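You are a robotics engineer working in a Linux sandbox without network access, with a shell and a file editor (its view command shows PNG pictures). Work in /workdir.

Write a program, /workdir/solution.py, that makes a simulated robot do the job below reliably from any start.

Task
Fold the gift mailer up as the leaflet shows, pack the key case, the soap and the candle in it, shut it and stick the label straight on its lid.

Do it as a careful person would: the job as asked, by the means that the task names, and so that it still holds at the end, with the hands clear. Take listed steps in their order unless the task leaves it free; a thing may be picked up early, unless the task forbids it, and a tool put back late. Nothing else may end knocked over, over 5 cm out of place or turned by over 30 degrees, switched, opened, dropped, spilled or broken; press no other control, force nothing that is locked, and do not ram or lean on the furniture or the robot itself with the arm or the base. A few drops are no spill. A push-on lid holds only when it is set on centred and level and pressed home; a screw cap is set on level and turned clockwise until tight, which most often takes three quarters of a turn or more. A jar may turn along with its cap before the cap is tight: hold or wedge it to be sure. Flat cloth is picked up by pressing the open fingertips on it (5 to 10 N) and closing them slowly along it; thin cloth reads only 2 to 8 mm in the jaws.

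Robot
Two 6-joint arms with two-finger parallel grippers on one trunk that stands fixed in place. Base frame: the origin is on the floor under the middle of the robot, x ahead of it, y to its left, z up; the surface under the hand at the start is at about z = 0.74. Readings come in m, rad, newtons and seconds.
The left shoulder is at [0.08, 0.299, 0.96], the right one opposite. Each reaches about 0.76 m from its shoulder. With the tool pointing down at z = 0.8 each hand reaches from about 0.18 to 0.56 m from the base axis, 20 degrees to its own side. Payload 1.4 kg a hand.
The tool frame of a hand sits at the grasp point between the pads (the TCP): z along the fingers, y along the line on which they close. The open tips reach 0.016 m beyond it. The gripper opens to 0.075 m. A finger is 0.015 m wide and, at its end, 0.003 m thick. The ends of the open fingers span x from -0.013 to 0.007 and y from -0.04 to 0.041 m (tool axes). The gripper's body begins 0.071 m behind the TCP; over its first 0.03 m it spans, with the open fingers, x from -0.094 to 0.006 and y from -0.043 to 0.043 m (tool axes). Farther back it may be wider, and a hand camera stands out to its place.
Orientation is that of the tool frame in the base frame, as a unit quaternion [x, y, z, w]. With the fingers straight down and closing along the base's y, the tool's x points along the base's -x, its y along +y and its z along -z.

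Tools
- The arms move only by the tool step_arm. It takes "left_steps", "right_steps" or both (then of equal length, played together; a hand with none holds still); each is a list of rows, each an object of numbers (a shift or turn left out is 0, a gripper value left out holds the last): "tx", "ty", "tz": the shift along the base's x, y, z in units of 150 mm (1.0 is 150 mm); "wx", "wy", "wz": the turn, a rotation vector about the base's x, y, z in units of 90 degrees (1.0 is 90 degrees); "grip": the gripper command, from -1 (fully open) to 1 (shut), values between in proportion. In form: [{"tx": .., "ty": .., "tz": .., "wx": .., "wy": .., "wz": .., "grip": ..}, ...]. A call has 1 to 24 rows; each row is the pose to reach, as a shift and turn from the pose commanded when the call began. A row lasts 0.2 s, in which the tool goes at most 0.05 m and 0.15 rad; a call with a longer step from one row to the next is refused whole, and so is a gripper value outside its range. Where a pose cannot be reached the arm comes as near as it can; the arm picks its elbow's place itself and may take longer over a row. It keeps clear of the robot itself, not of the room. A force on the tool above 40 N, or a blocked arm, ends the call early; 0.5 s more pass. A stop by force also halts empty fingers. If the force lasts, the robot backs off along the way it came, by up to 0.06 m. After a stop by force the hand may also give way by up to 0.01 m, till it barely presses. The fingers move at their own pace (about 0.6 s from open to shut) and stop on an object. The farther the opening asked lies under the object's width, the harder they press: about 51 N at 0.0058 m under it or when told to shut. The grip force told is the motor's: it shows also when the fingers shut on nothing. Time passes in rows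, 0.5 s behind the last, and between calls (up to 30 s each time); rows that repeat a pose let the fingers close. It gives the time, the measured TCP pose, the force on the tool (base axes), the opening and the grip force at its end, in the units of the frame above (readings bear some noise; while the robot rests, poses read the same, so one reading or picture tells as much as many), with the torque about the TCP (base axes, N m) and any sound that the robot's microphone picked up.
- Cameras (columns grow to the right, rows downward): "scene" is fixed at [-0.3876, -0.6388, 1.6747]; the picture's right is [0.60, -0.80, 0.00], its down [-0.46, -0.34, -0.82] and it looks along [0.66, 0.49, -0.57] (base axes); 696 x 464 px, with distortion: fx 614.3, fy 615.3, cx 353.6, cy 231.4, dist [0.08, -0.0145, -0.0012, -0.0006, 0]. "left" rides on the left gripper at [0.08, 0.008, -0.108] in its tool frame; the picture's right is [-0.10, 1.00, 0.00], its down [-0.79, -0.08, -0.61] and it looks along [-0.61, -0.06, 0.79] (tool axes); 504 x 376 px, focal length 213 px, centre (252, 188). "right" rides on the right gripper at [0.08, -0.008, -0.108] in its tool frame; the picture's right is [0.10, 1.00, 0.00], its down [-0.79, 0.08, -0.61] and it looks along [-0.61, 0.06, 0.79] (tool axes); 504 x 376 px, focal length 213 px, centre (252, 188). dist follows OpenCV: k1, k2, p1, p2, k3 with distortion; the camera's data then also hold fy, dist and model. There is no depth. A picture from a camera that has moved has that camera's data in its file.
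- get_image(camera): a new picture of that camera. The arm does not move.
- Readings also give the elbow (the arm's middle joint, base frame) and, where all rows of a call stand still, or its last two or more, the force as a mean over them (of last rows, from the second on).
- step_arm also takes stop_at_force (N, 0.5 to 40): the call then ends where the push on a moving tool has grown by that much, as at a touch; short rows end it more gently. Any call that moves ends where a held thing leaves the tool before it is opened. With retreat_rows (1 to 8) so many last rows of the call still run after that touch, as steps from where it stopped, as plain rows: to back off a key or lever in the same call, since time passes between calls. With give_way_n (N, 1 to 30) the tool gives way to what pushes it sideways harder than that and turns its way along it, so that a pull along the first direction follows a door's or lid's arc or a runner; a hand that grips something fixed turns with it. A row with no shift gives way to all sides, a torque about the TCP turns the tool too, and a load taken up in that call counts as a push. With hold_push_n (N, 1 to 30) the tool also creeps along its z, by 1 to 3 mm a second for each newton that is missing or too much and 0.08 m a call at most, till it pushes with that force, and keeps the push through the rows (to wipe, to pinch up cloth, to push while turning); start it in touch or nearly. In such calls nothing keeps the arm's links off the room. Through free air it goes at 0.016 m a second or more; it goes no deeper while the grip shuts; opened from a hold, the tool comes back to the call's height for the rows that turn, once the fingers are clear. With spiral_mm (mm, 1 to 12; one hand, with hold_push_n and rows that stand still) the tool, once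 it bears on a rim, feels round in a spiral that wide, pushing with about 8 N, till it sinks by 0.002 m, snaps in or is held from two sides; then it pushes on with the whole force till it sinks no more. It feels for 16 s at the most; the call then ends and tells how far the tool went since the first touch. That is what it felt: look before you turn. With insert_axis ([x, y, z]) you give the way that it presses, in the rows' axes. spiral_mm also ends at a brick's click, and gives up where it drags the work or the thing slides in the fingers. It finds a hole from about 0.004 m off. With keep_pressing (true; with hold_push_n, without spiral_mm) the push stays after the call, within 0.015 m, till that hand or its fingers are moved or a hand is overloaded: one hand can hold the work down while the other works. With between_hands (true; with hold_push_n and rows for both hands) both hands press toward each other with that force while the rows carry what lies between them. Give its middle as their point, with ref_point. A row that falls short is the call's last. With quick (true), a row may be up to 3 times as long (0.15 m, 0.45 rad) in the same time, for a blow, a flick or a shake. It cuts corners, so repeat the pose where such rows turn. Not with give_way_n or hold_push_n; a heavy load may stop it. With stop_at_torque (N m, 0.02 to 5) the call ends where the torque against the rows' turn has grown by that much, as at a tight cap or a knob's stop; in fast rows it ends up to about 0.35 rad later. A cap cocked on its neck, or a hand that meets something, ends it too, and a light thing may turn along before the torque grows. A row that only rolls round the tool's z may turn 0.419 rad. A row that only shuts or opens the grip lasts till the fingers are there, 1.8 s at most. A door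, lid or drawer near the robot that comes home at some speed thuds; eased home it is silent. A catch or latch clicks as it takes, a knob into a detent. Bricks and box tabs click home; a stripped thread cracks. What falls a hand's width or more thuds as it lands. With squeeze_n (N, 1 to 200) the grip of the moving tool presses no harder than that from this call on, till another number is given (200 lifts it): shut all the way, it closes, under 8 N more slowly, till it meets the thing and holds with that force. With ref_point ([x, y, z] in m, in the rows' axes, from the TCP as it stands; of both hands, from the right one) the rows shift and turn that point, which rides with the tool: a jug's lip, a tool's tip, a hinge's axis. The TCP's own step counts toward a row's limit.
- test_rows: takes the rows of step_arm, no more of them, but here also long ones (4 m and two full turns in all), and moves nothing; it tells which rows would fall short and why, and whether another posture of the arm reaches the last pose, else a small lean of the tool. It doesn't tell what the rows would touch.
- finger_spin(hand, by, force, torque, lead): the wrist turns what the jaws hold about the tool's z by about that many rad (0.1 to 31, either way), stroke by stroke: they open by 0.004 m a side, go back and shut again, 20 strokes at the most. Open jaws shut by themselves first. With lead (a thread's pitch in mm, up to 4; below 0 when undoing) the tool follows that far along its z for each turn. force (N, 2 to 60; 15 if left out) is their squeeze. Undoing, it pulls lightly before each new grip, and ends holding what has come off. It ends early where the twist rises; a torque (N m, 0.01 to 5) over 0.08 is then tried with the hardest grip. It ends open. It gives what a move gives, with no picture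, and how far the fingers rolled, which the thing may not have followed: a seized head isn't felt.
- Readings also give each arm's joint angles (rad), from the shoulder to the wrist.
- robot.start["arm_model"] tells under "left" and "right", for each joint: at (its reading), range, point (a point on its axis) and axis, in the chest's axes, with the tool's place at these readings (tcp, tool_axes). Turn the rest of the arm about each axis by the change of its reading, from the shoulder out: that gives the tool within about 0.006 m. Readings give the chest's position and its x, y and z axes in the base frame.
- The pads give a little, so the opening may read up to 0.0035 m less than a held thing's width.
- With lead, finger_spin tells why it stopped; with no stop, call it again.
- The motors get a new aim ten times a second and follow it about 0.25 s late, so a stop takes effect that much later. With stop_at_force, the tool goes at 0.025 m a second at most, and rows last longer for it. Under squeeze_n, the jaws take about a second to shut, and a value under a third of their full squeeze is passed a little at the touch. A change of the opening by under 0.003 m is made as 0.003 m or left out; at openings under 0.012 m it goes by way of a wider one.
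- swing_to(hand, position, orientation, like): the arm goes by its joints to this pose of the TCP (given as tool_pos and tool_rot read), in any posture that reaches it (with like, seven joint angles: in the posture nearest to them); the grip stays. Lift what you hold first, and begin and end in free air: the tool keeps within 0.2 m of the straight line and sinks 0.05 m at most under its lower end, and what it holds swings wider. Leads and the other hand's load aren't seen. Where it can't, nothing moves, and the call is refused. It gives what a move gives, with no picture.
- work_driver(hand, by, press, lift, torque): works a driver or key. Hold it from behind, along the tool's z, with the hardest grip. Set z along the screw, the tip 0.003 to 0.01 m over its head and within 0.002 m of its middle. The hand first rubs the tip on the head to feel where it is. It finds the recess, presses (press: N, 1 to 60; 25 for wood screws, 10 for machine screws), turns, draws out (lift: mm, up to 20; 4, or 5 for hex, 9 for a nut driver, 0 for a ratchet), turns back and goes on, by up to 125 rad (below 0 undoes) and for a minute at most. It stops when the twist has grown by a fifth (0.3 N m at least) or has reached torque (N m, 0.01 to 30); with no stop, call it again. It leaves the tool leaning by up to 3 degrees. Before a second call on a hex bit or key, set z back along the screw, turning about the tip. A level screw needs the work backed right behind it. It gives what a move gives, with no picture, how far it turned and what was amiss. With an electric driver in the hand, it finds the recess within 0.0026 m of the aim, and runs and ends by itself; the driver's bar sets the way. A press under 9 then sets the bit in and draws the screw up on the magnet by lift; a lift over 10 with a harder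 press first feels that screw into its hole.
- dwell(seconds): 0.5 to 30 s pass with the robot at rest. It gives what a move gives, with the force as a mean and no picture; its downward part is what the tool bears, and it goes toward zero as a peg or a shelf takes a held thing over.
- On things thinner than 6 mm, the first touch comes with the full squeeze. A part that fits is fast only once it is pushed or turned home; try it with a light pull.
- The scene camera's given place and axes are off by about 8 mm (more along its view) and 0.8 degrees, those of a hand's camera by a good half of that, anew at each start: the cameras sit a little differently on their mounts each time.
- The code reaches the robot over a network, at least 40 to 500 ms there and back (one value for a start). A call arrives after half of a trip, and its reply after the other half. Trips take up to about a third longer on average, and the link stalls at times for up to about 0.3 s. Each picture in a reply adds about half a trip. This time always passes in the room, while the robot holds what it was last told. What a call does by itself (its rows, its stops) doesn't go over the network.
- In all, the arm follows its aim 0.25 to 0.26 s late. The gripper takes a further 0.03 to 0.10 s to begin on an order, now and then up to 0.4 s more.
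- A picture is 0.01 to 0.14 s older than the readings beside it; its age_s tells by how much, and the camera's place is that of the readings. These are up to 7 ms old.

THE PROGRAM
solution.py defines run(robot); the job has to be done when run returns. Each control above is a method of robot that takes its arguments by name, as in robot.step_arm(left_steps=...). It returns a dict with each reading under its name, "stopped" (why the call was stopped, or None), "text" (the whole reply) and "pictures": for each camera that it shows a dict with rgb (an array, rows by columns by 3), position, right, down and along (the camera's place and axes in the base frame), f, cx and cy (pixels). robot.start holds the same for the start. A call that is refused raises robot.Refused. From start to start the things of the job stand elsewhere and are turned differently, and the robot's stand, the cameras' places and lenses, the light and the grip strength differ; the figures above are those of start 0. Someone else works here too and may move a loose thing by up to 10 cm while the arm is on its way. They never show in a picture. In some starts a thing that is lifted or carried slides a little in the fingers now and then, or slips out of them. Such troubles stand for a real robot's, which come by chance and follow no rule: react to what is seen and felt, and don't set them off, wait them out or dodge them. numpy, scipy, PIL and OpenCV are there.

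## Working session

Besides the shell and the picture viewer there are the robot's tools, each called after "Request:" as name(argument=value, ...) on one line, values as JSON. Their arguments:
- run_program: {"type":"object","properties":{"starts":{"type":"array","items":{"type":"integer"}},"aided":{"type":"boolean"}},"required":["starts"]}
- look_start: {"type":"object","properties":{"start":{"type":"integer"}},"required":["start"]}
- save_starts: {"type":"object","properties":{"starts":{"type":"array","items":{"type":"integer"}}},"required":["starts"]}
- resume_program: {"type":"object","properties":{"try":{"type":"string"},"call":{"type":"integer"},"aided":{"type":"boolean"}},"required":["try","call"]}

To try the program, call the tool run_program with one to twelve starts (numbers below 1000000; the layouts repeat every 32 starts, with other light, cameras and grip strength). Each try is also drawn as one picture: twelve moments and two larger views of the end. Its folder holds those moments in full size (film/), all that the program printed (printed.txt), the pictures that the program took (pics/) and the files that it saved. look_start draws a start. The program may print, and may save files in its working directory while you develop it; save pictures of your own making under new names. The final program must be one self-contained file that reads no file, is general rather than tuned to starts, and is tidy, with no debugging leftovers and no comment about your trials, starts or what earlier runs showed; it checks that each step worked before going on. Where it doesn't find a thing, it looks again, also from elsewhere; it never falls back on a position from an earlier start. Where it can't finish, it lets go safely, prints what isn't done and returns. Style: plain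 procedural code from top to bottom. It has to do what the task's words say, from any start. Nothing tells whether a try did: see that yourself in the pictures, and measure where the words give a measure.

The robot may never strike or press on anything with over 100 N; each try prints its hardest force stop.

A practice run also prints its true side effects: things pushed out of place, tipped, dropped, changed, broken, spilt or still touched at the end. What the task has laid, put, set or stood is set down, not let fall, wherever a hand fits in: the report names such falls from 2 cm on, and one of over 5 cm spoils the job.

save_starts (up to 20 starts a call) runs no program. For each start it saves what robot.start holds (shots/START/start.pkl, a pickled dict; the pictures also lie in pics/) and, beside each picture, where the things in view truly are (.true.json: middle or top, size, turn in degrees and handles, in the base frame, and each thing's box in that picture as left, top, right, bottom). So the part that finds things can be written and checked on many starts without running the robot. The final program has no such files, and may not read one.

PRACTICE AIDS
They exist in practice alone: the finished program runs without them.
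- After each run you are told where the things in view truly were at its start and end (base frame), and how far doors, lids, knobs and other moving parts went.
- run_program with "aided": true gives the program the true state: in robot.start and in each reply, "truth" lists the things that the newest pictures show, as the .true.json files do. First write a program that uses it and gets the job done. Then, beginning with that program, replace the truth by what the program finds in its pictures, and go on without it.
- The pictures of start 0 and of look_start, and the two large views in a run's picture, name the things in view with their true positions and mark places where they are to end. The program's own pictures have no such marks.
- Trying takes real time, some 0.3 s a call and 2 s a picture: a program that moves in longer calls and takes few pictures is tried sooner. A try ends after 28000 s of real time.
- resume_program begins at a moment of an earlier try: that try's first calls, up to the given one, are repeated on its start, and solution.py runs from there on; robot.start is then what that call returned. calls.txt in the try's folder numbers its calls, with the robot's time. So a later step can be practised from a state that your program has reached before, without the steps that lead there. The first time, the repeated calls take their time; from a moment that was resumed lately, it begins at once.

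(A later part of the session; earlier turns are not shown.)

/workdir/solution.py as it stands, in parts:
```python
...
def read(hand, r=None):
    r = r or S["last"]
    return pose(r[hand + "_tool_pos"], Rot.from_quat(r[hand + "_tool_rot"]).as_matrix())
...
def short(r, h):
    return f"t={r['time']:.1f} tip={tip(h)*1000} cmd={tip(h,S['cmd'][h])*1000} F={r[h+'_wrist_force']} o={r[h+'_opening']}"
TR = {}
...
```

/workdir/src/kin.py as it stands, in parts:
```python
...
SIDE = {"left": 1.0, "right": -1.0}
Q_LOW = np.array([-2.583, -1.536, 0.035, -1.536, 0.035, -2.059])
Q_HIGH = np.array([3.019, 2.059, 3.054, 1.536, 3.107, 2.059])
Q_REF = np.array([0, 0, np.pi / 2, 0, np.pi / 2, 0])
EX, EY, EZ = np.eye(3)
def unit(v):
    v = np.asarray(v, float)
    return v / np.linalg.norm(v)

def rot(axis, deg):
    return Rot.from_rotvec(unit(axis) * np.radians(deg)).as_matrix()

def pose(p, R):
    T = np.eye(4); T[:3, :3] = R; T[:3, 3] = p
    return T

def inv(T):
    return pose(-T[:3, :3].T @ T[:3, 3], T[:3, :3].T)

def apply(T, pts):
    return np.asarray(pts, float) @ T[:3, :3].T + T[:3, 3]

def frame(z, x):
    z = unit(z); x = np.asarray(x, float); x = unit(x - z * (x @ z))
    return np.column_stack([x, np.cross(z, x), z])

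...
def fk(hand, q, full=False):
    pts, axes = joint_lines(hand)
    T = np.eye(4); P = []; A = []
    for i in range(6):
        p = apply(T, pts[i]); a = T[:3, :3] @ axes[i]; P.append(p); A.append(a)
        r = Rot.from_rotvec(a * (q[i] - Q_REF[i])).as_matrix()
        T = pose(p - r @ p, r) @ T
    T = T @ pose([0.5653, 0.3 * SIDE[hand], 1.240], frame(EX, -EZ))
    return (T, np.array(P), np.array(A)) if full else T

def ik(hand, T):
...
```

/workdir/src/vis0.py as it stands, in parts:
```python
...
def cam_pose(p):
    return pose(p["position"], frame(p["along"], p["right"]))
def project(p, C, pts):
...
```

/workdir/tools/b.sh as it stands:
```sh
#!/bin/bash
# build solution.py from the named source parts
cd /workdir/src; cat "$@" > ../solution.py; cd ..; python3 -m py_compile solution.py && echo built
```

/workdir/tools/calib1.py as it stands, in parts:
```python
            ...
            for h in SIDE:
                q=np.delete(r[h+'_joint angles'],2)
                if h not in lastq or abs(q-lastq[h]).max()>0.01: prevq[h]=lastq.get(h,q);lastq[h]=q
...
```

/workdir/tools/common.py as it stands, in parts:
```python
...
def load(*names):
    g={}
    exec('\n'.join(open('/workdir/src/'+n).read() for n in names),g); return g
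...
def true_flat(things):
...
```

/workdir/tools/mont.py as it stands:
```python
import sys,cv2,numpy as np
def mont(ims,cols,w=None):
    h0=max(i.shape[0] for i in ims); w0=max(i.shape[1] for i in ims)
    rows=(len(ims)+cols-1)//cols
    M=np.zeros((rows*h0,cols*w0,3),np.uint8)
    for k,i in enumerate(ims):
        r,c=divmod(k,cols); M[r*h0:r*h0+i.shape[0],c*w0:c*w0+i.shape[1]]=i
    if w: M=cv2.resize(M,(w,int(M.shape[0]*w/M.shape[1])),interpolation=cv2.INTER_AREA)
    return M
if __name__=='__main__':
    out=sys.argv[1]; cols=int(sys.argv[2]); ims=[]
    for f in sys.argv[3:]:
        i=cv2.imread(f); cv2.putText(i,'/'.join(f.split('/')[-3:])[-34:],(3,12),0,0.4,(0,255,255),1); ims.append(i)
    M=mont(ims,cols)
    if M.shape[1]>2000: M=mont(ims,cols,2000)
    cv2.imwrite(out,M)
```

```bash
cd /workdir
cat > src/calib.py <<'E'
from scipy import ndimage
TABLE = 0.74
CARD = 0.0026
TIP = np.array([0.001, 0, 0.016])
FINGER = np.array([(6.1, 56.9, -40.1), (6.7, 44.6, -12.5), (7.2, 40.8, 6.4), (5.7, 40.2, 15.9), (5.0, 37.8, 15.9), (-5.2, 37.7, 16.1), (-18.8, 38.1, 3.5), (-34.3, 38.7, -17.7)]) / 1000
PART = {"left": np.arange(0, 24), "right": np.arange(24, 48), "scene": np.arange(48, 54), "box": np.arange(54, 57)}
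ARM_MEAN = np.r_[np.zeros(12), 0, 0.0006, 0.0001, 0.002, 0.001, 0, 0.0016, 0, -0.0013, 0, -0.008, 0]
ARM_SPREAD = np.r_[0.02, 0.02, 0.02, 0.035, 0.03, 0.04, 0.003, 0.003, 0.005, 0.006, 0.006, 0.006, 1e-5, 0.0004, 0.0008, 0.002, 0.002, 1e-5, 0.005, 0.003, 0.002, 0.009, 0.005, 0.001]
PLAY = np.array([0.002, 0.001, 0.001, 0.002, 0.003, 0.004])
est = {"x": np.r_[ARM_MEAN, ARM_MEAN, np.zeros(9)], "P": np.diag(np.r_[ARM_SPREAD, ARM_SPREAD, 0.008, 0.008, 0.014, 0.01, 0.01, 0.01, 1, 1, 1] ** 2), "mount": {}}

def twist(v):
    return pose(v[:3], cv2.Rodrigues(np.asarray(v[3:], float))[0])
def untwist(T):
    return np.r_[T[:3, 3], Rot.from_matrix(T[:3, :3]).as_rotvec()]
def weight_torques(hand, q):
    T, P, A = fk(hand, q, True)
    at = np.array([(P[1] + P[2]) / 2, (P[2] + P[3]) / 2, 0.3 * P[3] + 0.7 * P[4], apply(T, [-0.044, 0, -0.15]), apply(T, [-0.04, 0, -0.085])])
    w = 9.81 * np.array([1.47, 0.98, 0.47, 0.4, 0.7])
    out = np.zeros(6)
    for i in range(1, 6):
        arm = w[i - 1:] @ (at[i - 1:] - P[i])
        out[i] = arm[0] * A[i][1] - arm[1] * A[i][0]
    return out
def foot_error(hand, a):
    foot = pose([0.06, 0.3 * SIDE[hand], 0.96], np.eye(3))
    return foot @ twist(a[18:24]) @ inv(foot)
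def true_tool(hand, q, x=None):
    a = (est["x"] if x is None else x)[PART[hand]]
    return foot_error(hand, a) @ fk(hand, q + a[:6] + a[12:18] * weight_torques(hand, q))
def motor_angles(hand, T):
    a = est["x"][PART[hand]]
    q = ik(hand, inv(foot_error(hand, a)) @ T)
    return None if q is None else q - a[:6] - a[12:18] * weight_torques(hand, q)
def box_pose(x=None):
    b = (est["x"] if x is None else x)[PART["box"]]
    return twist([b[0], b[1], TABLE, 0, 0, b[2]])
def camera(p, x=None):
    x = est["x"] if x is None else x
    if p["name"] == "scene":
        return given_camera(p) @ twist(x[PART["scene"]])
    return true_tool(p["name"], p["q"], x) @ est["mount"][p["name"]] @ twist(x[PART[p["name"]]][6:12])
def given_camera(p):
    return pose(p["position"], frame(p["along"], p["right"]))
def project(p, C, pts):
    v = apply(inv(C), pts); z = np.maximum(v[..., 2], 1e-3)
    x, y = v[..., 0] / z, v[..., 1] / z
    if "dist" in p:
        k1, k2, p1, p2, k3 = p["dist"]; r2 = np.minimum(x * x + y * y, 1.5); g = 1 + r2 * (k1 + r2 * (k2 + r2 * k3))
        x, y = x * g + 2 * p1 * x * y + p2 * (r2 + 2 * x * x), y * g + p1 * (r2 + 2 * y * y) + 2 * p2 * x * y
    return np.stack([x * p["f"] + p["cx"], y * p.get("fy", p["f"]) + p["cy"]], -1)
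def sample(img, uv, fill=np.nan):
    return ndimage.map_coordinates(img, [uv[..., 1], uv[..., 0]], order=1, cval=fill)
def prepare(name, raw, readings):
    p = dict(raw, name=name)
    if name != "scene":
        p["q"] = np.delete(readings[name + "_joint angles"], 2); p["opening"] = readings[name + "_opening"]
    rgb = cv2.GaussianBlur(p["rgb"].astype(np.float32), (0, 0), 0.6)
    cool = 0.6 * rgb[..., 1] + 0.4 * rgb[..., 2]
    p["cool"] = cool - rgb[..., 0]; p["teal"] = p["cool"] / (cool + rgb[..., 0] + 10); p["grey"] = rgb.mean(2)
    return p
def top_view(p, C, img, xs, ys, z):
    X, Y = np.meshgrid(xs, ys, indexing="ij"); W = np.dstack([X, Y, X * 0 + z])
    out = sample(img, project(p, C, W)); out[apply(inv(C), W)[..., 2] < 0.03] = np.nan
    return out
def across(p, C, pts, tangents):
    uv = project(p, C, pts); t = project(p, C, pts + tangents * 1e-3) - uv
    t /= np.linalg.norm(t, axis=1)[:, None] + 1e-12
    return uv, np.c_[-t[:, 1], t[:, 0]]
def kalman(J, miss, R):
    K = est["P"] @ J.T @ np.linalg.inv(J @ est["P"] @ J.T + R)
    est["x"] = est["x"] + K @ miss
    P = est["P"] - K @ J @ est["P"]; est["P"] = (P + P.T) / 2
def box_may_move(shift, turn):
    i = PART["box"]; est["P"][i, i] += np.array([shift, shift, np.radians(turn)]) ** 2

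def fit_mount(hand, pics):
    p = pics[0]; cover = np.mean([np.abs(k["cool"]) for k in pics], 0); C0 = est["mount"][hand]
    pts, tan = [], []
    for s in (1, -1):
        G = FINGER * [1, s, 1]
        for a, b, n in zip(G, G[1:], (8, 8, 8, 2, 3, 8, 8)):
            pts += [a + (b - a) * (i + 0.5) / n for i in range(n)]; tan += [unit(b - a) * s] * n
    pts, tan = np.array(pts), np.array(tan)
    uv, nv = across(p, C0, pts, tan)
    grid = np.array([(a, b) for a in range(-18, 19) for b in range(-18, 19)])
    score = np.clip(sample(cover, uv + grid[:, None] + 3 * nv, 0) - sample(cover, uv + grid[:, None] - 3 * nv, 0), -15, 15).sum(1)
    m = np.r_[-grid[score.argmax()] * 0.15 / p["f"], 0, 0, 0, 0]; prior = 1 / ARM_SPREAD[6:12] ** 2
    for reach in (5, 4, 3, 2.5):
        uv, nv = across(p, C0 @ twist(m), pts, tan)
        v = sample(cover, uv[:, None] + np.linspace(-reach, reach, 21)[None, :, None] * nv[:, None], 0)
        low, high = v[:, :2].mean(1), v[:, -2:].mean(1)
        off = (0.5 - np.clip((v - low[:, None]) / (high - low + 1e-6)[:, None], 0, 1).mean(1)) * 2.1 * reach
        w = ((high > low + 12) & (low < 0.45 * high)) / (1 + (3 * off / reach) ** 2)
        J = np.stack([((project(p, C0 @ twist(m + e * 1e-5), pts) - uv) * nv).sum(1) / 1e-5 for e in np.eye(6)], 1)
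        H = J.T @ (J * w[:, None]) + np.diag(prior)
        m = m + np.linalg.solve(H, J.T @ (w * off) - prior * m)
    if w.sum() < 30:
        return False
    i = PART[hand][6:12]; est["x"][i] = m; est["P"][np.ix_(i, i)] = np.linalg.inv(H)
    return True

HALF = np.array([(0, -109.6), (8.0, -112.6), (11.2, -120.4), (85, -120.4), (85, -118.6), (107.6, -116.9), (132.2, -102.5), (132.2, -58), (130, -53),
    (157.6, -52.3), (157.4, -48.8), (231.5, -45.7), (231.5, 45.7), (157.4, 48.8), (157.6, 52.3), (130, 53), (132.2, 58), (132.2, 102.5), (107.6, 116.9),
    (85, 118.3), (85, 120.4), (78.7, 123.4), (91.6, 126.6), (106.2, 133.8), (122.3, 147.7), (136.8, 166.5), (136.8, 192.7), (77.9, 213.8), (78, 220),
    (72.3, 220), (72.1, 263.4), (67.6, 275.7), (55.3, 283.2), (0, 283.2)]) / 1000
BLANK = np.vstack([HALF, HALF[-2:0:-1] * [-1, 1]])
def match_blank(views, centre, span, yaws):
    """Best (x, y, yaw) of the flat blank in the pictures, and the share of its area that is seen to be card."""
    res = 0.004; n = 75; m = int(span / res)
    xs = centre[0] + res * np.arange(-n - m, n + m + 1); ys = centre[1] + res * np.arange(-n - m, n + m + 1)
    vote = 0
    for p in views:
        t = top_view(p, camera(p), p["teal"], xs, ys, TABLE + CARD); vote = vote + (t > 0.12) * 1.0 - (t < -0.1)
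    vote = np.clip(vote, -1, 1).astype(np.float32); best = (-1, None)
    for yaw in yaws:
        shape = np.zeros((2 * n + 1, 2 * n + 1), np.float32)
        cv2.fillPoly(shape, [np.round((BLANK @ rot(EZ, yaw)[:2, :2].T / res + n)[:, ::-1] * 8).astype(np.int32)], 1, shift=3)
        score = cv2.matchTemplate(vote, shape, cv2.TM_CCORR) / shape.sum()
        if score.max() > best[0]:
            best = (score.max(), np.r_[centre[:2] + (np.array(np.unravel_index(score.argmax(), score.shape)) - m) * res, np.radians(yaw)])
    return best[1], best[0]
def edge_samples(poly, step):
    P, T = [], []
    for a, b in zip(poly, np.roll(poly, -1, 0)):
        L = np.linalg.norm(b - a)
        if L < 0.0075: continue
        n = max(1, int((L - 0.004) / step)); d = (b - a) / L
        P += [a + d * (0.002 + (i + 0.5) / n * (L - 0.004)) for i in range(n)]; T += [d] * n
    return np.array(P), np.array(T)
def find_edges(p, uv, nv, reach):
    s = np.arange(-reach - 3, reach + 3.01, 0.5); k = 5
    at = uv[:, None] + s[None, :, None] * nv[:, None]
    t = sample(p["teal"], at); cool = np.nan_to_num(sample(p["cool"], at))
    good = (t[:, :-2 * k] > 0.12) & (t[:, 2 * k:] < -0.1)
    score = np.where(good, np.nan_to_num(t[:, k - 1:-k - 1] - t[:, k + 1:-k + 1]) * (1 - 0.3 * np.abs(s[k:-k]) / reach), 0)
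    j = score.argmax(1) + k
    seg = cool[np.arange(len(uv))[:, None], j[:, None] + np.arange(-k, k + 1)]
    high, low = seg[:, :2].mean(1), seg[:, -2:].mean(1)
    return s[j] - 2.75 + 0.5 * np.clip((seg - low[:, None]) / (high - low + 1e-6)[:, None], 0, 1).sum(1), score.max(1) > 0.03
def view_model(p):
    """The camera in the mailer's frame, how it depends on the estimate, and the scatter that the joints' play adds."""
    def seen(x, pic=p): return inv(box_pose(x)) @ camera(pic, x)
    C = seen(est["x"]); J = np.zeros((6, len(est["x"]))); R = np.diag([2e-4] * 3 + [5e-4] * 3) ** 2
    for i in np.r_[PART[p["name"]], PART["box"]]:
        x = est["x"].copy(); x[i] += 1e-5; J[:, i] = untwist(inv(C) @ seen(x)) / 1e-5
    if p["name"] != "scene":
        Jq = J[:, PART[p["name"]][:6]] * PLAY; R = R + Jq @ Jq.T
    return C, J, R
def fit_flat(p, search=True):
    C0, Jx, R = view_model(p); C = C0
    if search:
        b = est["x"][PART["box"]]
        found, share = match_blank([p], b, 0.06, np.degrees(b[2]) + np.arange(-10, 11, 2))
        if share < 0.1: return None
        C = inv(twist([*found[:2], TABLE, 0, 0, found[2]])) @ camera(p)
    P, T = edge_samples(BLANK, 0.004); P = np.c_[P, np.full(len(P), CARD)]; T = np.c_[T, np.zeros(len(T))]
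    prior = np.linalg.inv(Jx @ est["P"] @ Jx.T + R); m = untwist(inv(C0) @ C)
    for reach in (14, 10, 6, 4, 3, 3):
        C = C0 @ twist(m); uv, nv = across(p, C, P, T)
        off, ok = find_edges(p, uv, nv, reach); ok &= apply(inv(C), P)[:, 2] > 0.03
        if ok.sum() < 25: return None
        J = np.stack([((project(p, C0 @ twist(m + e * 1e-5), P) - uv) * nv).sum(1) / 1e-5 for e in np.eye(6)], 1)[ok]; off = off[ok]; d = np.zeros(6)
        for _ in range(5):
            w = 1 / (1 + ((off - J @ d) / max(0.5, reach / 5)) ** 2)
            H = J.T @ (J * w[:, None]) / 0.5 ** 2
            d = np.linalg.solve(H + prior, J.T @ (w * off) / 0.5 ** 2 - prior @ m)
        m = m + d
    if w.sum() < 25 or w.mean() < 0.6: return None
    Hi = np.linalg.inv(H + 1e-4 * prior)
    kalman(Jx, m + Hi @ prior @ m, Hi + R)
    return w.sum(), w.mean(), float(m @ prior @ m)
E
python3 - <<'E'
s=open('/workdir/src/kin.py').read()
s=s.replace("r = Rot.from_rotvec(a * (q[i] - Q_REF[i])).as_matrix()","r = cv2.Rodrigues(a * (q[i] - Q_REF[i]))[0]")
s=s.replace("    return Rot.from_rotvec(unit(axis) * np.radians(deg)).as_matrix()","    return cv2.Rodrigues(unit(axis) * np.radians(deg))[0]")
s=s.replace("    T = T @ pose([0.5653, 0.3 * SIDE[hand], 1.240], frame(EX, -EZ))","    T = T @ np.array([[0, 0, 1, 0.5653], [0, 1, 0, 0.3 * SIDE[hand]], [-1, 0, 0, 1.240], [0, 0, 0, 1]])")
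open('/workdir/src/kin.py','w').write(s)
E
cat > src/mot.py <<'E'
state = {"robot": None, "now": None, "aim": {}}
def reading(hand):
    r = state["now"]
    return pose(r[hand + "_tool_pos"], Rot.from_quat(r[hand + "_tool_rot"]).as_matrix())
def where(hand):
    return true_tool(hand, ik(hand, reading(hand)))
def aimed(hand):
    return true_tool(hand, ik(hand, state["aim"][hand]))
def tip(T):
    return apply(T, TIP)
def shift(T, d):
    return pose(T[:3, 3] + d, T[:3, :3])
def tool(at, toward, lean, heading, point=TIP):
    R = rot([np.sin(np.radians(toward)), -np.cos(np.radians(toward)), 0], lean) @ rot(EZ, heading) @ frame(-EZ, -EX)
    return pose(np.asarray(at) - R @ point, R)
def begin(robot):
    state["robot"] = robot; state["now"] = robot.start
    for h in SIDE:
        state["aim"][h] = reading(h)
        est["mount"][h] = inv(reading(h)) @ given_camera(robot.start["pictures"][h])
def between(A, B, t):
    v = Rot.from_matrix(B[:3, :3] @ A[:3, :3].T).as_rotvec()
    return pose(A[:3, 3] + t * (B[:3, 3] - A[:3, 3]), Rot.from_rotvec(v * t).as_matrix() @ A[:3, :3])
def gap(A, B):
    return np.linalg.norm(B[:3, 3] - A[:3, 3]), np.linalg.norm(Rot.from_matrix(B[:3, :3] @ A[:3, :3].T).as_rotvec())
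def dense(starts, ways, step, turn):
    out = {h: [] for h in ways}; at = dict(starts)
    for k in range(max(len(w) for w in ways.values())):
        to = {h: w[min(k, len(w) - 1)] for h, w in ways.items()}
        n = max(1, *(int(np.ceil(max(d / step, a / turn))) for d, a in (gap(at[h], to[h]) for h in ways)))
        for h in ways:
            out[h] += [between(at[h], to[h], (i + 1) / n) for i in range(n)]
        at = to
    return out
def rows_to(hand, path, grip=None):
    A = state["aim"][hand]; rows = []
    for B in path:
        t = (B[:3, 3] - A[:3, 3]) / 0.15; w = Rot.from_matrix(B[:3, :3] @ A[:3, :3].T).as_rotvec() / (np.pi / 2)
        rows.append(dict(zip(["tx", "ty", "tz", "wx", "wy", "wz"], map(float, [*t, *w]))))
        if grip is not None: rows[-1]["grip"] = float(grip)
    return rows
def command_for(hand, T):
    q = motor_angles(hand, T)
    if q is None: raise RuntimeError(f"{hand} hand cannot reach {np.round(tip(T), 3)}")
    if (q < Q_LOW).any() or (q > Q_HIGH).any(): print("JOINT LIMIT", hand, np.round(q, 2).tolist())
    return fk(hand, np.clip(q, Q_LOW, Q_HIGH))
def play(paths, grips, options):
    aim = state["aim"]
    for i in range(0, len(next(iter(paths.values()))), 24):
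        part = {h: [aim[h]] + p[i:i + 24] for h, p in paths.items()}
        r = state["robot"].step_arm(**{h + "_steps": rows_to(h, p[1:], grips.get(h)) for h, p in part.items()}, **options)
        state["now"] = r
        for h, p in part.items():
            aim[h] = p[-1]
            if r["stopped"] and "row's line" in r["stopped"]:
                k = int(r["stopped"].split("row ")[1].split()[0]); d = p[k][:3, 3] - p[k - 1][:3, 3]
                aim[h] = between(p[k - 1], p[k], (reading(h)[:3, 3] - p[k - 1][:3, 3]) @ d / (d @ d) if d @ d > 1e-10 else 1)
            elif r["stopped"]:
                print("STOPPED", r["stopped"]); aim[h] = reading(h)
        note("step", r)
        if r["stopped"]: break
    return r
def move(left=None, right=None, grips=None, step=0.04, turn=0.13, **options):
    ways = {h: w if isinstance(w, list) else [w] for h, w in (("left", left), ("right", right)) if w is not None}
    for h in grips or {}:
        ways.setdefault(h, [aimed(h)])
    paths = dense({h: aimed(h) for h in ways}, ways, step, turn)
    return play({h: [command_for(h, T) for T in p] for h, p in paths.items()}, grips or {}, options)
def picture(name):
    r = state["robot"].get_image(camera=name)
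    note("pic " + name, r)
    return prepare(name, r["pictures"][name], state["now"])
E
cat > src/dev.py <<'E'
import pickle, copy
LOG = []
np.set_printoptions(precision=1, suppress=True, linewidth=200)
def note(tag, r):
    LOG.append((tag, dict(r), copy.deepcopy(state["aim"]), est["x"].copy(), est["P"].astype("f4") if tag != "step" else None))
def save():
    pickle.dump(LOG, open("log.pkl", "wb"))
def show(h, tag=""):
    B = inv(box_pose()); r = state["now"]
    print(f"{tag} #{len(LOG)} {h[0]} tip={apply(B, tip(where(h)))*1000} aim={apply(B, tip(aimed(h)))*1000} F={np.array(r[h+'_wrist_force'])@B[:3,:3].T} o={r[h+'_opening']}")
def truth(*cams):
    out = {}
    for c in cams:
        p = picture(c)
        for t in LOG[-1][1].get("truth", []): out[t["name"]] = t
    m = out.get("gift mailer", {})
    ab = lambda n: "".join(w[0] for w in n.split()[2:])
    print("   truth", m.get("centre"), m.get("yaw"), m.get("tilt"), {ab(n): t["now"] for n, t in sorted(out.items()) if "now" in t and abs(t["now"]) > 0.4})
    return p
def W(x, y, z):
    return apply(box_pose(), np.array([x, y, z]) / 1000)
def checkpoint(name):
    pickle.dump((est, state["aim"], len(LOG)), open(name + ".pkl", "wb")); print("checkpoint", name, "call", len(LOG))
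def first_look():
    park = {h: tool([0.22, 0.45 * s, 0.98], 0, 0, 20 * s) for h, s in SIDE.items()}
    pics = {h: [prepare(h, state["now"]["pictures"][h], state["now"])] for h in SIDE}
    move(**park); p = picture("scene")
    b, share = match_blank([p], np.array([0.42, 0.03]), 0.25, np.arange(0, 360, 4))
    i = PART["box"]; est["x"][i] = b; est["P"][i, i] = np.array([0.02, 0.02, 0.04]) ** 2
    views = [p]
    for h, s in SIDE.items():
        c = np.array([min(b[0], 0.42), b[1], 0])
        for d, toward, lean, heading in [((0, 0.06, 0.89), -30, 15, -30), ((-0.02, 0.05, 0.82), -90, 35, 20), ((0, 0.03, 0.83), -40, 25, -100)]:
            move(**{h: tool(c + np.array(d) * [1, s, 1], toward * s, lean, heading * s)})
            pics[h].append(picture(h))
        move(**{h: park[h]})
        print(fit_mount(h, pics[h]), end=" ")
        views += pics[h][1:]
    for p in views: print(np.round(fit_flat(p) or 0, 1), end="")
    print(est["x"][i] * [1000, 1000, 57.3])
E
cat > src/p1.py <<'E'
def run(robot):
  try:
    begin(robot); first_look()
    move(left=tool(W(-260,0,120),-90,20,0), right=tool(W(40,0,120),90,20,0),grips={"left":1,"right":1})
    move(right=tool(W(20,0,20),90,25,0))
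    move(right=tool(W(20,0,-2),90,25,0)); show("right")
    L=lambda p: tool(p,-90,40,0)
    move(left=L(W(-248,25,20)))
    for z in (4,1,-2): move(left=L(W(-248,25,z))); show("left")
    move(left=L(W(-226,25,-1)),step=0.005); show("left")
    truth("left")
    def arc(a,rad): return W(-88-rad*np.cos(np.radians(a)),25,rad*np.sin(np.radians(a)))
    move(left=[L(arc(a,138)) for a in (1,2,3,4,5,6,7)],step=0.005); show("left")
    truth("left")
    move(left=[L(arc(a,125)) for a in (9,12,20,30)],step=0.01); show("left")
    truth("left")
    move(left=[L(arc(a,125)) for a in (20,10,3)],step=0.02); truth("left")
    move(left=[L(arc(a,110)) for a in (10,20,30,40,50,60)],step=0.02); show("left")
    truth("left")
    move(left=[L(arc(a,110)) for a in (50,40,30,20,10,3)],step=0.02); truth("left")
    # front wall
    move(left=tool(W(-260,0,40),-90,40,0))
    move(left=tool(W(-200,0,200),-90,20,0), right=tool(W(60,0,120),90,20,0))
    move(right=tool(W(120,-100,120),90,20,0))
    move(left=tool(W(-50,20,150),-60,25,-30))
    move(left=tool(W(-50,20,-2),-60,25,-30)); show("left")
    R=lambda p: tool(p,20,25,80)
    move(right=[R(W(60,-135,60)),R(W(60,-135,20))]);
    move(right=R(W(60,-135,-1))); show("right")
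    move(right=R(W(60,-116,-1)),step=0.005); show("right")
    truth("right")
    def arc(a,rad): return W(60,-51.5-rad*np.cos(np.radians(a)),rad*np.sin(np.radians(a)))
    move(right=[R(arc(a,64)) for a in (2,4,6,9,12,15)],step=0.005); show("right")
    truth("right")
    move(right=[R(arc(a,55)) for a in (20,30,40,50,60)],step=0.01); show("right")
    truth("right")
    move(right=[R(arc(a,55)) for a in (50,40,30,20,10)],step=0.01)
    truth("right")
    move(right=[R(arc(a,55)) for a in (20,30,40,50,60,70,80,90)],step=0.02); show("right")
    truth("right")
    move(right=[R(arc(a,55)) for a in (70,50,30,10)],step=0.02)
    truth("right")
    robot.dwell(seconds=10)
    truth("right","scene")
  finally: save()
E
tools/b.sh kin.py calib.py mot.py dev.py p1.py
```

```text
built
```

Request:
run_program(starts=[5], aided=true)

```text
start 5: the program ran to its end; ended at 94 s after 57 calls; force stops 2, the hardest at 51 N; side effects: gift box is still touched; picture: runs/011_start5/film.png
truly, at the start (base frame, m): gift mailer middle [0.414, -0.116, 0.741], turned -89.0 degrees; key case middle [0.344, 0.245, 0.748], turned 83.0 degrees; gift mailer inside top [0.418, -0.116, 0.743], turned -89.0 degrees; soap middle [0.564, 0.192, 0.748], turned -46.0 degrees; candle middle [0.441, 0.399, 0.749], turned 160.0 degrees; label middle [0.502, -0.415, 0.815], turned -96.0 degrees; gift mailer front wall middle [0.328, -0.117, 0.741], turned to 0.0 degrees (shut 90.0, open 0.0); gift mailer left front ear middle [0.328, -0.009, 0.741], turned to -0.0 degrees (shut 90.0, open 0.0); gift mailer right front ear middle [0.331, -0.225, 0.741], turned to -0.0 degrees (shut 90.0, open 0.0); gift mailer left outer wall middle [0.412, 0.007, 0.741], turned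 to -0.0 degrees (shut 90.0, open 0.0); gift mailer right outer wall middle [0.415, -0.239, 0.741], turned to -0.0 degrees (shut 90.0, open 0.0); gift mailer back wall middle [0.5, -0.115, 0.741], turned to -0.0 degrees (shut 90.0, open 0.0); gift mailer left wall top middle [0.412, 0.045, 0.741], turned to -0.0 degrees (shut 90.0, open 0.0); gift mailer right wall top middle [0.416, -0.277, 0.741], turned to -0.0 degrees (shut 90.0, open 0.0); gift mailer left back ear middle [0.497, -0.007, 0.741], turned to 0.0 degrees (shut 90.0, open 0.0); gift mailer right back ear middle [0.5, -0.222, 0.741], turned to 0.0 degrees (shut 90.0, open 0.0)
truly, at the end (base frame, m): gift mailer middle [0.414, -0.117, 0.741], turned -90.0 degrees; key case middle [0.344, 0.245, 0.748], turned 83.0 degrees; gift mailer inside top [0.418, -0.117, 0.743], turned -90.0 degrees; soap middle [0.564, 0.192, 0.748], turned -46.0 degrees; candle middle [0.441, 0.399, 0.749], turned 160.0 degrees; label middle [0.502, -0.415, 0.815], turned -96.0 degrees; gift mailer right front ear middle [0.33, -0.225, 0.742], turned to 0.0 degrees (shut 90.0, open 0.0); gift mailer left outer wall middle [0.413, 0.006, 0.742], turned to 0.2 degrees (shut 90.0, open 0.0); gift mailer front wall middle [0.328, -0.118, 0.742], turned to 0.1 degrees (shut 90.0, open 0.0); gift mailer left back ear middle [0.498, -0.009, 0.742], turned to 0.0 degrees (shut 90.0, open 0.0); gift mailer back wall middle [0.5, -0.116, 0.741], turned to 0.0 degrees (shut 90.0, open 0.0); gift mailer left wall top middle [0.413, 0.044, 0.742], turned to 0.0 degrees (shut 90.0, open 0.0); gift mailer left front ear middle [0.329, -0.01, 0.742], turned to 0.0 degrees (shut 90.0, open 0.0); gift mailer right outer wall middle [0.415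, -0.24, 0.742], turned to 0.0 degrees (shut 90.0, open 0.0); gift mailer left inner wall middle [0.413, 0.081, 0.742], turned to -0.3 degrees (shut 90.0, open 0.0); gift mailer right wall top middle [0.415, -0.278, 0.742], turned to -0.0 degrees (shut 90.0, open 0.0)
truly, parts that move: gift mailer front wall turns from 90 (shut) to 0 (open) degrees: 0 at the start, 0 to 0.1 on the way, 0.1 at the end; gift mailer left front ear turns from 90 (shut) to 0 (open) degrees: -0 at the start, -0 to -0 on the way, 0 at the end; gift mailer right front ear turns from 90 (shut) to 0 (open) degrees: -0 at the start, -0 to -0 on the way, 0 at the end; gift mailer left outer wall turns from 90 (shut) to 0 (open) degrees: -0 at the start, -0 to 2.2 on the way, 0.2 at the end; gift mailer right outer wall turns from 90 (shut) to 0 (open) degrees: -0 at the start, -0 to -0 on the way, 0 at the end; gift mailer back wall turns from 90 (shut) to 0 (open) degrees: -0 at the start, -0 to -0 on the way, 0 at the end; gift mailer left wall top turns from 90 (shut) to 0 (open) degrees: -0 at the start, -0.1 to 1.6 on the way, 0 at the end; gift mailer right wall top turns from 90 (shut) to 0 (open) degrees: -0 at the start, -0 to -0 on the way, -0 at the end
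True True [217.2   0.9   1.5][235.1   0.9   1.7][158.3   0.9   2.6][179.9   0.9   4.2][234.5   0.9   6.5][214.    0.9   6.7][179.8   0.9   4.1][ 412.9 -115.1  270.4]
 #19 r tip=[21.9 -1.4  3. ] aim=[20. -0. -2.] F=[ 2.4 -2.6  7.9] o=0.0
 #21 l tip=[-247.8   24.1    3.3] aim=[-248.   25.    4.] F=[-0.5 -1.9  1.2] o=0.0
 #22 l tip=[-248.2   24.2    1.7] aim=[-248.   25.    1.] F=[-0.9 -0.1  0.8] o=0.0
 #23 l tip=[-247.3   23.8    1. ] aim=[-248.   25.   -2.] F=[-0.8 -2.7  4.6] o=0.0
 #24 l tip=[-231.3   25.     0.6] aim=[-226.   25.   -1.] F=[-8.3  0.7  7.8] o=0.0
   truth [0.414, -0.115, 0.741] -89.0 0 {}
 #26 l tip=[-228.5   25.5   13.6] aim=[-225.    25.    16.8] F=[-3.2  0.2 -1.6] o=0.0
   truth [0.414, -0.115, 0.741] -89.0 0 {'liw': 1.4, 'low': 2.2, 'lwt': 1.6}
 #28 l tip=[-198.4   25.3   59.2] aim=[-196.3   25.    62.5] F=[ 0.5 -0.6 -1.7] o=0.0
   truth [0.414, -0.117, 0.741] -90.0 0 {}
   truth [0.414, -0.117, 0.741] -90.0 0 {}
 #32 l tip=[-144.7   25.    94.8] aim=[-143.    25.    95.3] F=[ 1.8  2.1 -2.1] o=0.0
   truth [0.414, -0.117, 0.741] -90.0 0 {}
   truth [0.414, -0.117, 0.741] -90.0 0 {}
 #40 l tip=[-49.9  17.9   3. ] aim=[-50.  20.  -2.] F=[-5.2 -4.7 11.6] o=0.0
 #42 r tip=[  60.8 -135.8    1.7] aim=[  60. -135.   -1.] F=[ 0.1 -2.4  6.3] o=0.0
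STOPPED stopped in row 3 (right hand): the force on the tool passed its limit at 51 N (the readings are from after the stop); the commanded pose is now the measured one
 #43 r tip=[  63.3 -133.1    2. ] aim=[  63.3 -133.1    2. ] F=[ 0.4 -1.2  5.4] o=0.0
   truth [0.414, -0.117, 0.741] -90.0 0 {}
STOPPED stopped in row 4 (right hand): the force on the tool passed its limit at 45 N (the readings are from after the stop); the commanded pose is now the measured one
 #45 r tip=[  63.9 -132.6    1.7] aim=[  63.9 -132.6    1.7] F=[-0.4 -5.9 15.6] o=0.0
   truth [0.414, -0.117, 0.741] -90.0 0 {}
 #47 r tip=[ 61.2 -78.2  46.3] aim=[ 60.  -79.   47.6] F=[ 1.2 -2.2  0.2] o=0.0
   truth [0.414, -0.117, 0.741] -90.0 0 {}
   truth [0.414, -0.117, 0.741] -90.0 0 {}
 #51 r tip=[ 62.1 -51.6  54.4] aim=[ 60.  -51.5  55. ] F=[ 0.5 -1.6  0.5] o=0.0
   truth [0.414, -0.117, 0.741] -90.0 0 {}
   truth [0.414, -0.117, 0.741] -90.0 0 {}
   truth [0.414, -0.117, 0.741] -90.0 0 {}
```

```bash
cd /workdir; python3 - <<'E'
s=open('src/dev.py').read()
s=s.replace('''est["P"].astype("f4") if tag != "step" else None))''','''copy.deepcopy(est)))''')
s=s.replace('''def checkpoint(name):
    pickle.dump((est, state["aim"], len(LOG)), open(name + ".pkl", "wb")); print("checkpoint", name, "call", len(LOG))
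''','''def restore(robot):
    import base64, zlib
    aim, e, n = pickle.loads(zlib.decompress(base64.b64decode(SAVED)))
    state.update(robot=robot, now=robot.start, aim=aim); est.update(e); LOG.extend([("old", {}, aim, e["x"], e)] * n)
def wait(s):
    state["now"] = state["robot"].dwell(seconds=s); note("step", state["now"])
''')
open('src/dev.py','w').write(s)
E
cat > tools/ck.py <<'E'
import sys,pickle,base64,zlib
run,n=sys.argv[1],int(sys.argv[2])
L=pickle.load(open(f'/workdir/runs/{run}/log.pkl','rb'));e=L[n-1]
assert e[0]=='step',e[0]
open('/workdir/src/saved.py','w').write('SAVED = %r\n'%base64.b64encode(zlib.compress(pickle.dumps((e[2],e[4],n)))).decode())
E
cat > src/p1.py <<'E'
def run(robot):
  try:
    begin(robot); first_look()
    move(left=tool(W(-260,0,120),-90,20,0), right=tool(W(40,0,120),90,20,0),grips={"left":1,"right":1})
    move(right=tool(W(20,0,20),90,25,0))
    move(right=tool(W(20,0,-2),90,25,0)); show("right")
    def arc(a,rad): return W(-88-rad*np.cos(np.radians(a)),25,rad*np.sin(np.radians(a)))
    for lean,grip,pt in [(62,-1,np.array([0.001,0.039,0.016])),(50,1,TIP)]:
        L=lambda p: tool(p,-90,lean,0,pt)
        X=lambda: print("    pt",apply(inv(box_pose()),apply(where("left"),pt))*1000,state["now"]["left_wrist_force"])
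        move(left=L(W(-248,25,40)),grips={"left":grip}); fit_flat(picture("left"))
        move(left=L(W(-240,25,10)))
        for z in (3,1,-1): move(left=L(W(-240,25,z))); X()
        for x in (-234,-230,-227): move(left=L(W(x,25,0)),step=0.004); X()
        truth("left")
        for a in (3,6,10,15,20,25,30,36):
            move(left=L(arc(a,140-a*0.15)),step=0.005); X(); truth("left")
        move(left=L(arc(36,165))); truth("left")
        move(left=L(W(-260,25,60)))
  finally: save()
E
tools/b.sh kin.py calib.py mot.py dev.py p1.py; python3 - <<'E'
import sys; sys.path.insert(0,'/workdir/tools')
from common import *
globals().update(load('kin.py','calib.py','mot.py'))
T=tool([0.437,0.13,0.74],-90,62,0,np.array([0.001,0.039,0.016]));print(T,ik('left',T))
E
```

```text
built
[[-1.    0.    0.    0.44]
 [-0.    0.47 -0.88  0.13]
 [-0.   -0.88 -0.47  0.78]
 [ 0.    0.    0.    1.  ]] [0.06 0.96 1.64 0.42 0.49 0.14]
```

```bash
cd /workdir && ls -la . src tools && wc -l src/*.py
```

```text
.:
total 64
drwxr-xr-x 10 agent agent  4096 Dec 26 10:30 .
drwxr-xr-x 22 root  root   4096 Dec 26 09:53 ..
drwxr-xr-x  2 agent agent  4096 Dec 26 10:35 __pycache__
drwxr-xr-x  2 agent agent  4096 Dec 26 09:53 pics
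drwxr-xr-x 14 agent agent  4096 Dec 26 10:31 runs
drwxr-xr-x 34 agent agent  4096 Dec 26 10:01 shots
-rw-r--r--  1 agent agent 19947 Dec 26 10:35 solution.py
drwxr-xr-x  2 agent agent  4096 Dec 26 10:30 src
drwxr-xr-x  3 agent agent  4096 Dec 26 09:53 start0
drwxr-xr-x  2 agent agent  4096 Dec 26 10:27 tmp
drwxr-xr-x  2 agent agent  4096 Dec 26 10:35 tools

src:
total 52
drwxr-xr-x  2 agent agent  4096 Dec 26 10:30 .
drwxr-xr-x 10 agent agent  4096 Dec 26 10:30 ..
-rw-r--r--  1 agent agent 10207 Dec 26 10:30 calib.py
-rw-r--r--  1 agent agent  2279 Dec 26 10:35 dev.py
-rw-r--r--  1 agent agent  2691 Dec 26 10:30 kin.py
-rw-r--r--  1 agent agent  3694 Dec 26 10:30 mot.py
-rw-r--r--  1 agent agent  4775 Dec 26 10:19 mot0.py
-rw-r--r--  1 agent agent  1076 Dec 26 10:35 p1.py
-rw-r--r--  1 agent agent  5186 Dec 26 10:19 vis0.py

tools:
total 36
drwxr-xr-x  2 agent agent 4096 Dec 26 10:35 .
drwxr-xr-x 10 agent agent 4096 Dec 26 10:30 ..
-rwxr-xr-x  1 agent agent  159 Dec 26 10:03 b.sh
-rw-r--r--  1 agent agent 1432 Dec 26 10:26 calib1.py
-rw-r--r--  1 agent agent 2275 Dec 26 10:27 calib2.py
-rw-r--r--  1 agent agent 2627 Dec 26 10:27 calib3.py
-rw-r--r--  1 agent agent  282 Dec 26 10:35 ck.py
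-rw-r--r--  1 agent agent 2015 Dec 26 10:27 common.py
-rw-r--r--  1 agent agent  717 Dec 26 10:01 mont.py
  172 src/calib.py
   44 src/dev.py
   68 src/kin.py
   72 src/mot.py
  102 src/mot0.py
   20 src/p1.py
   86 src/vis0.py
  564 total
```

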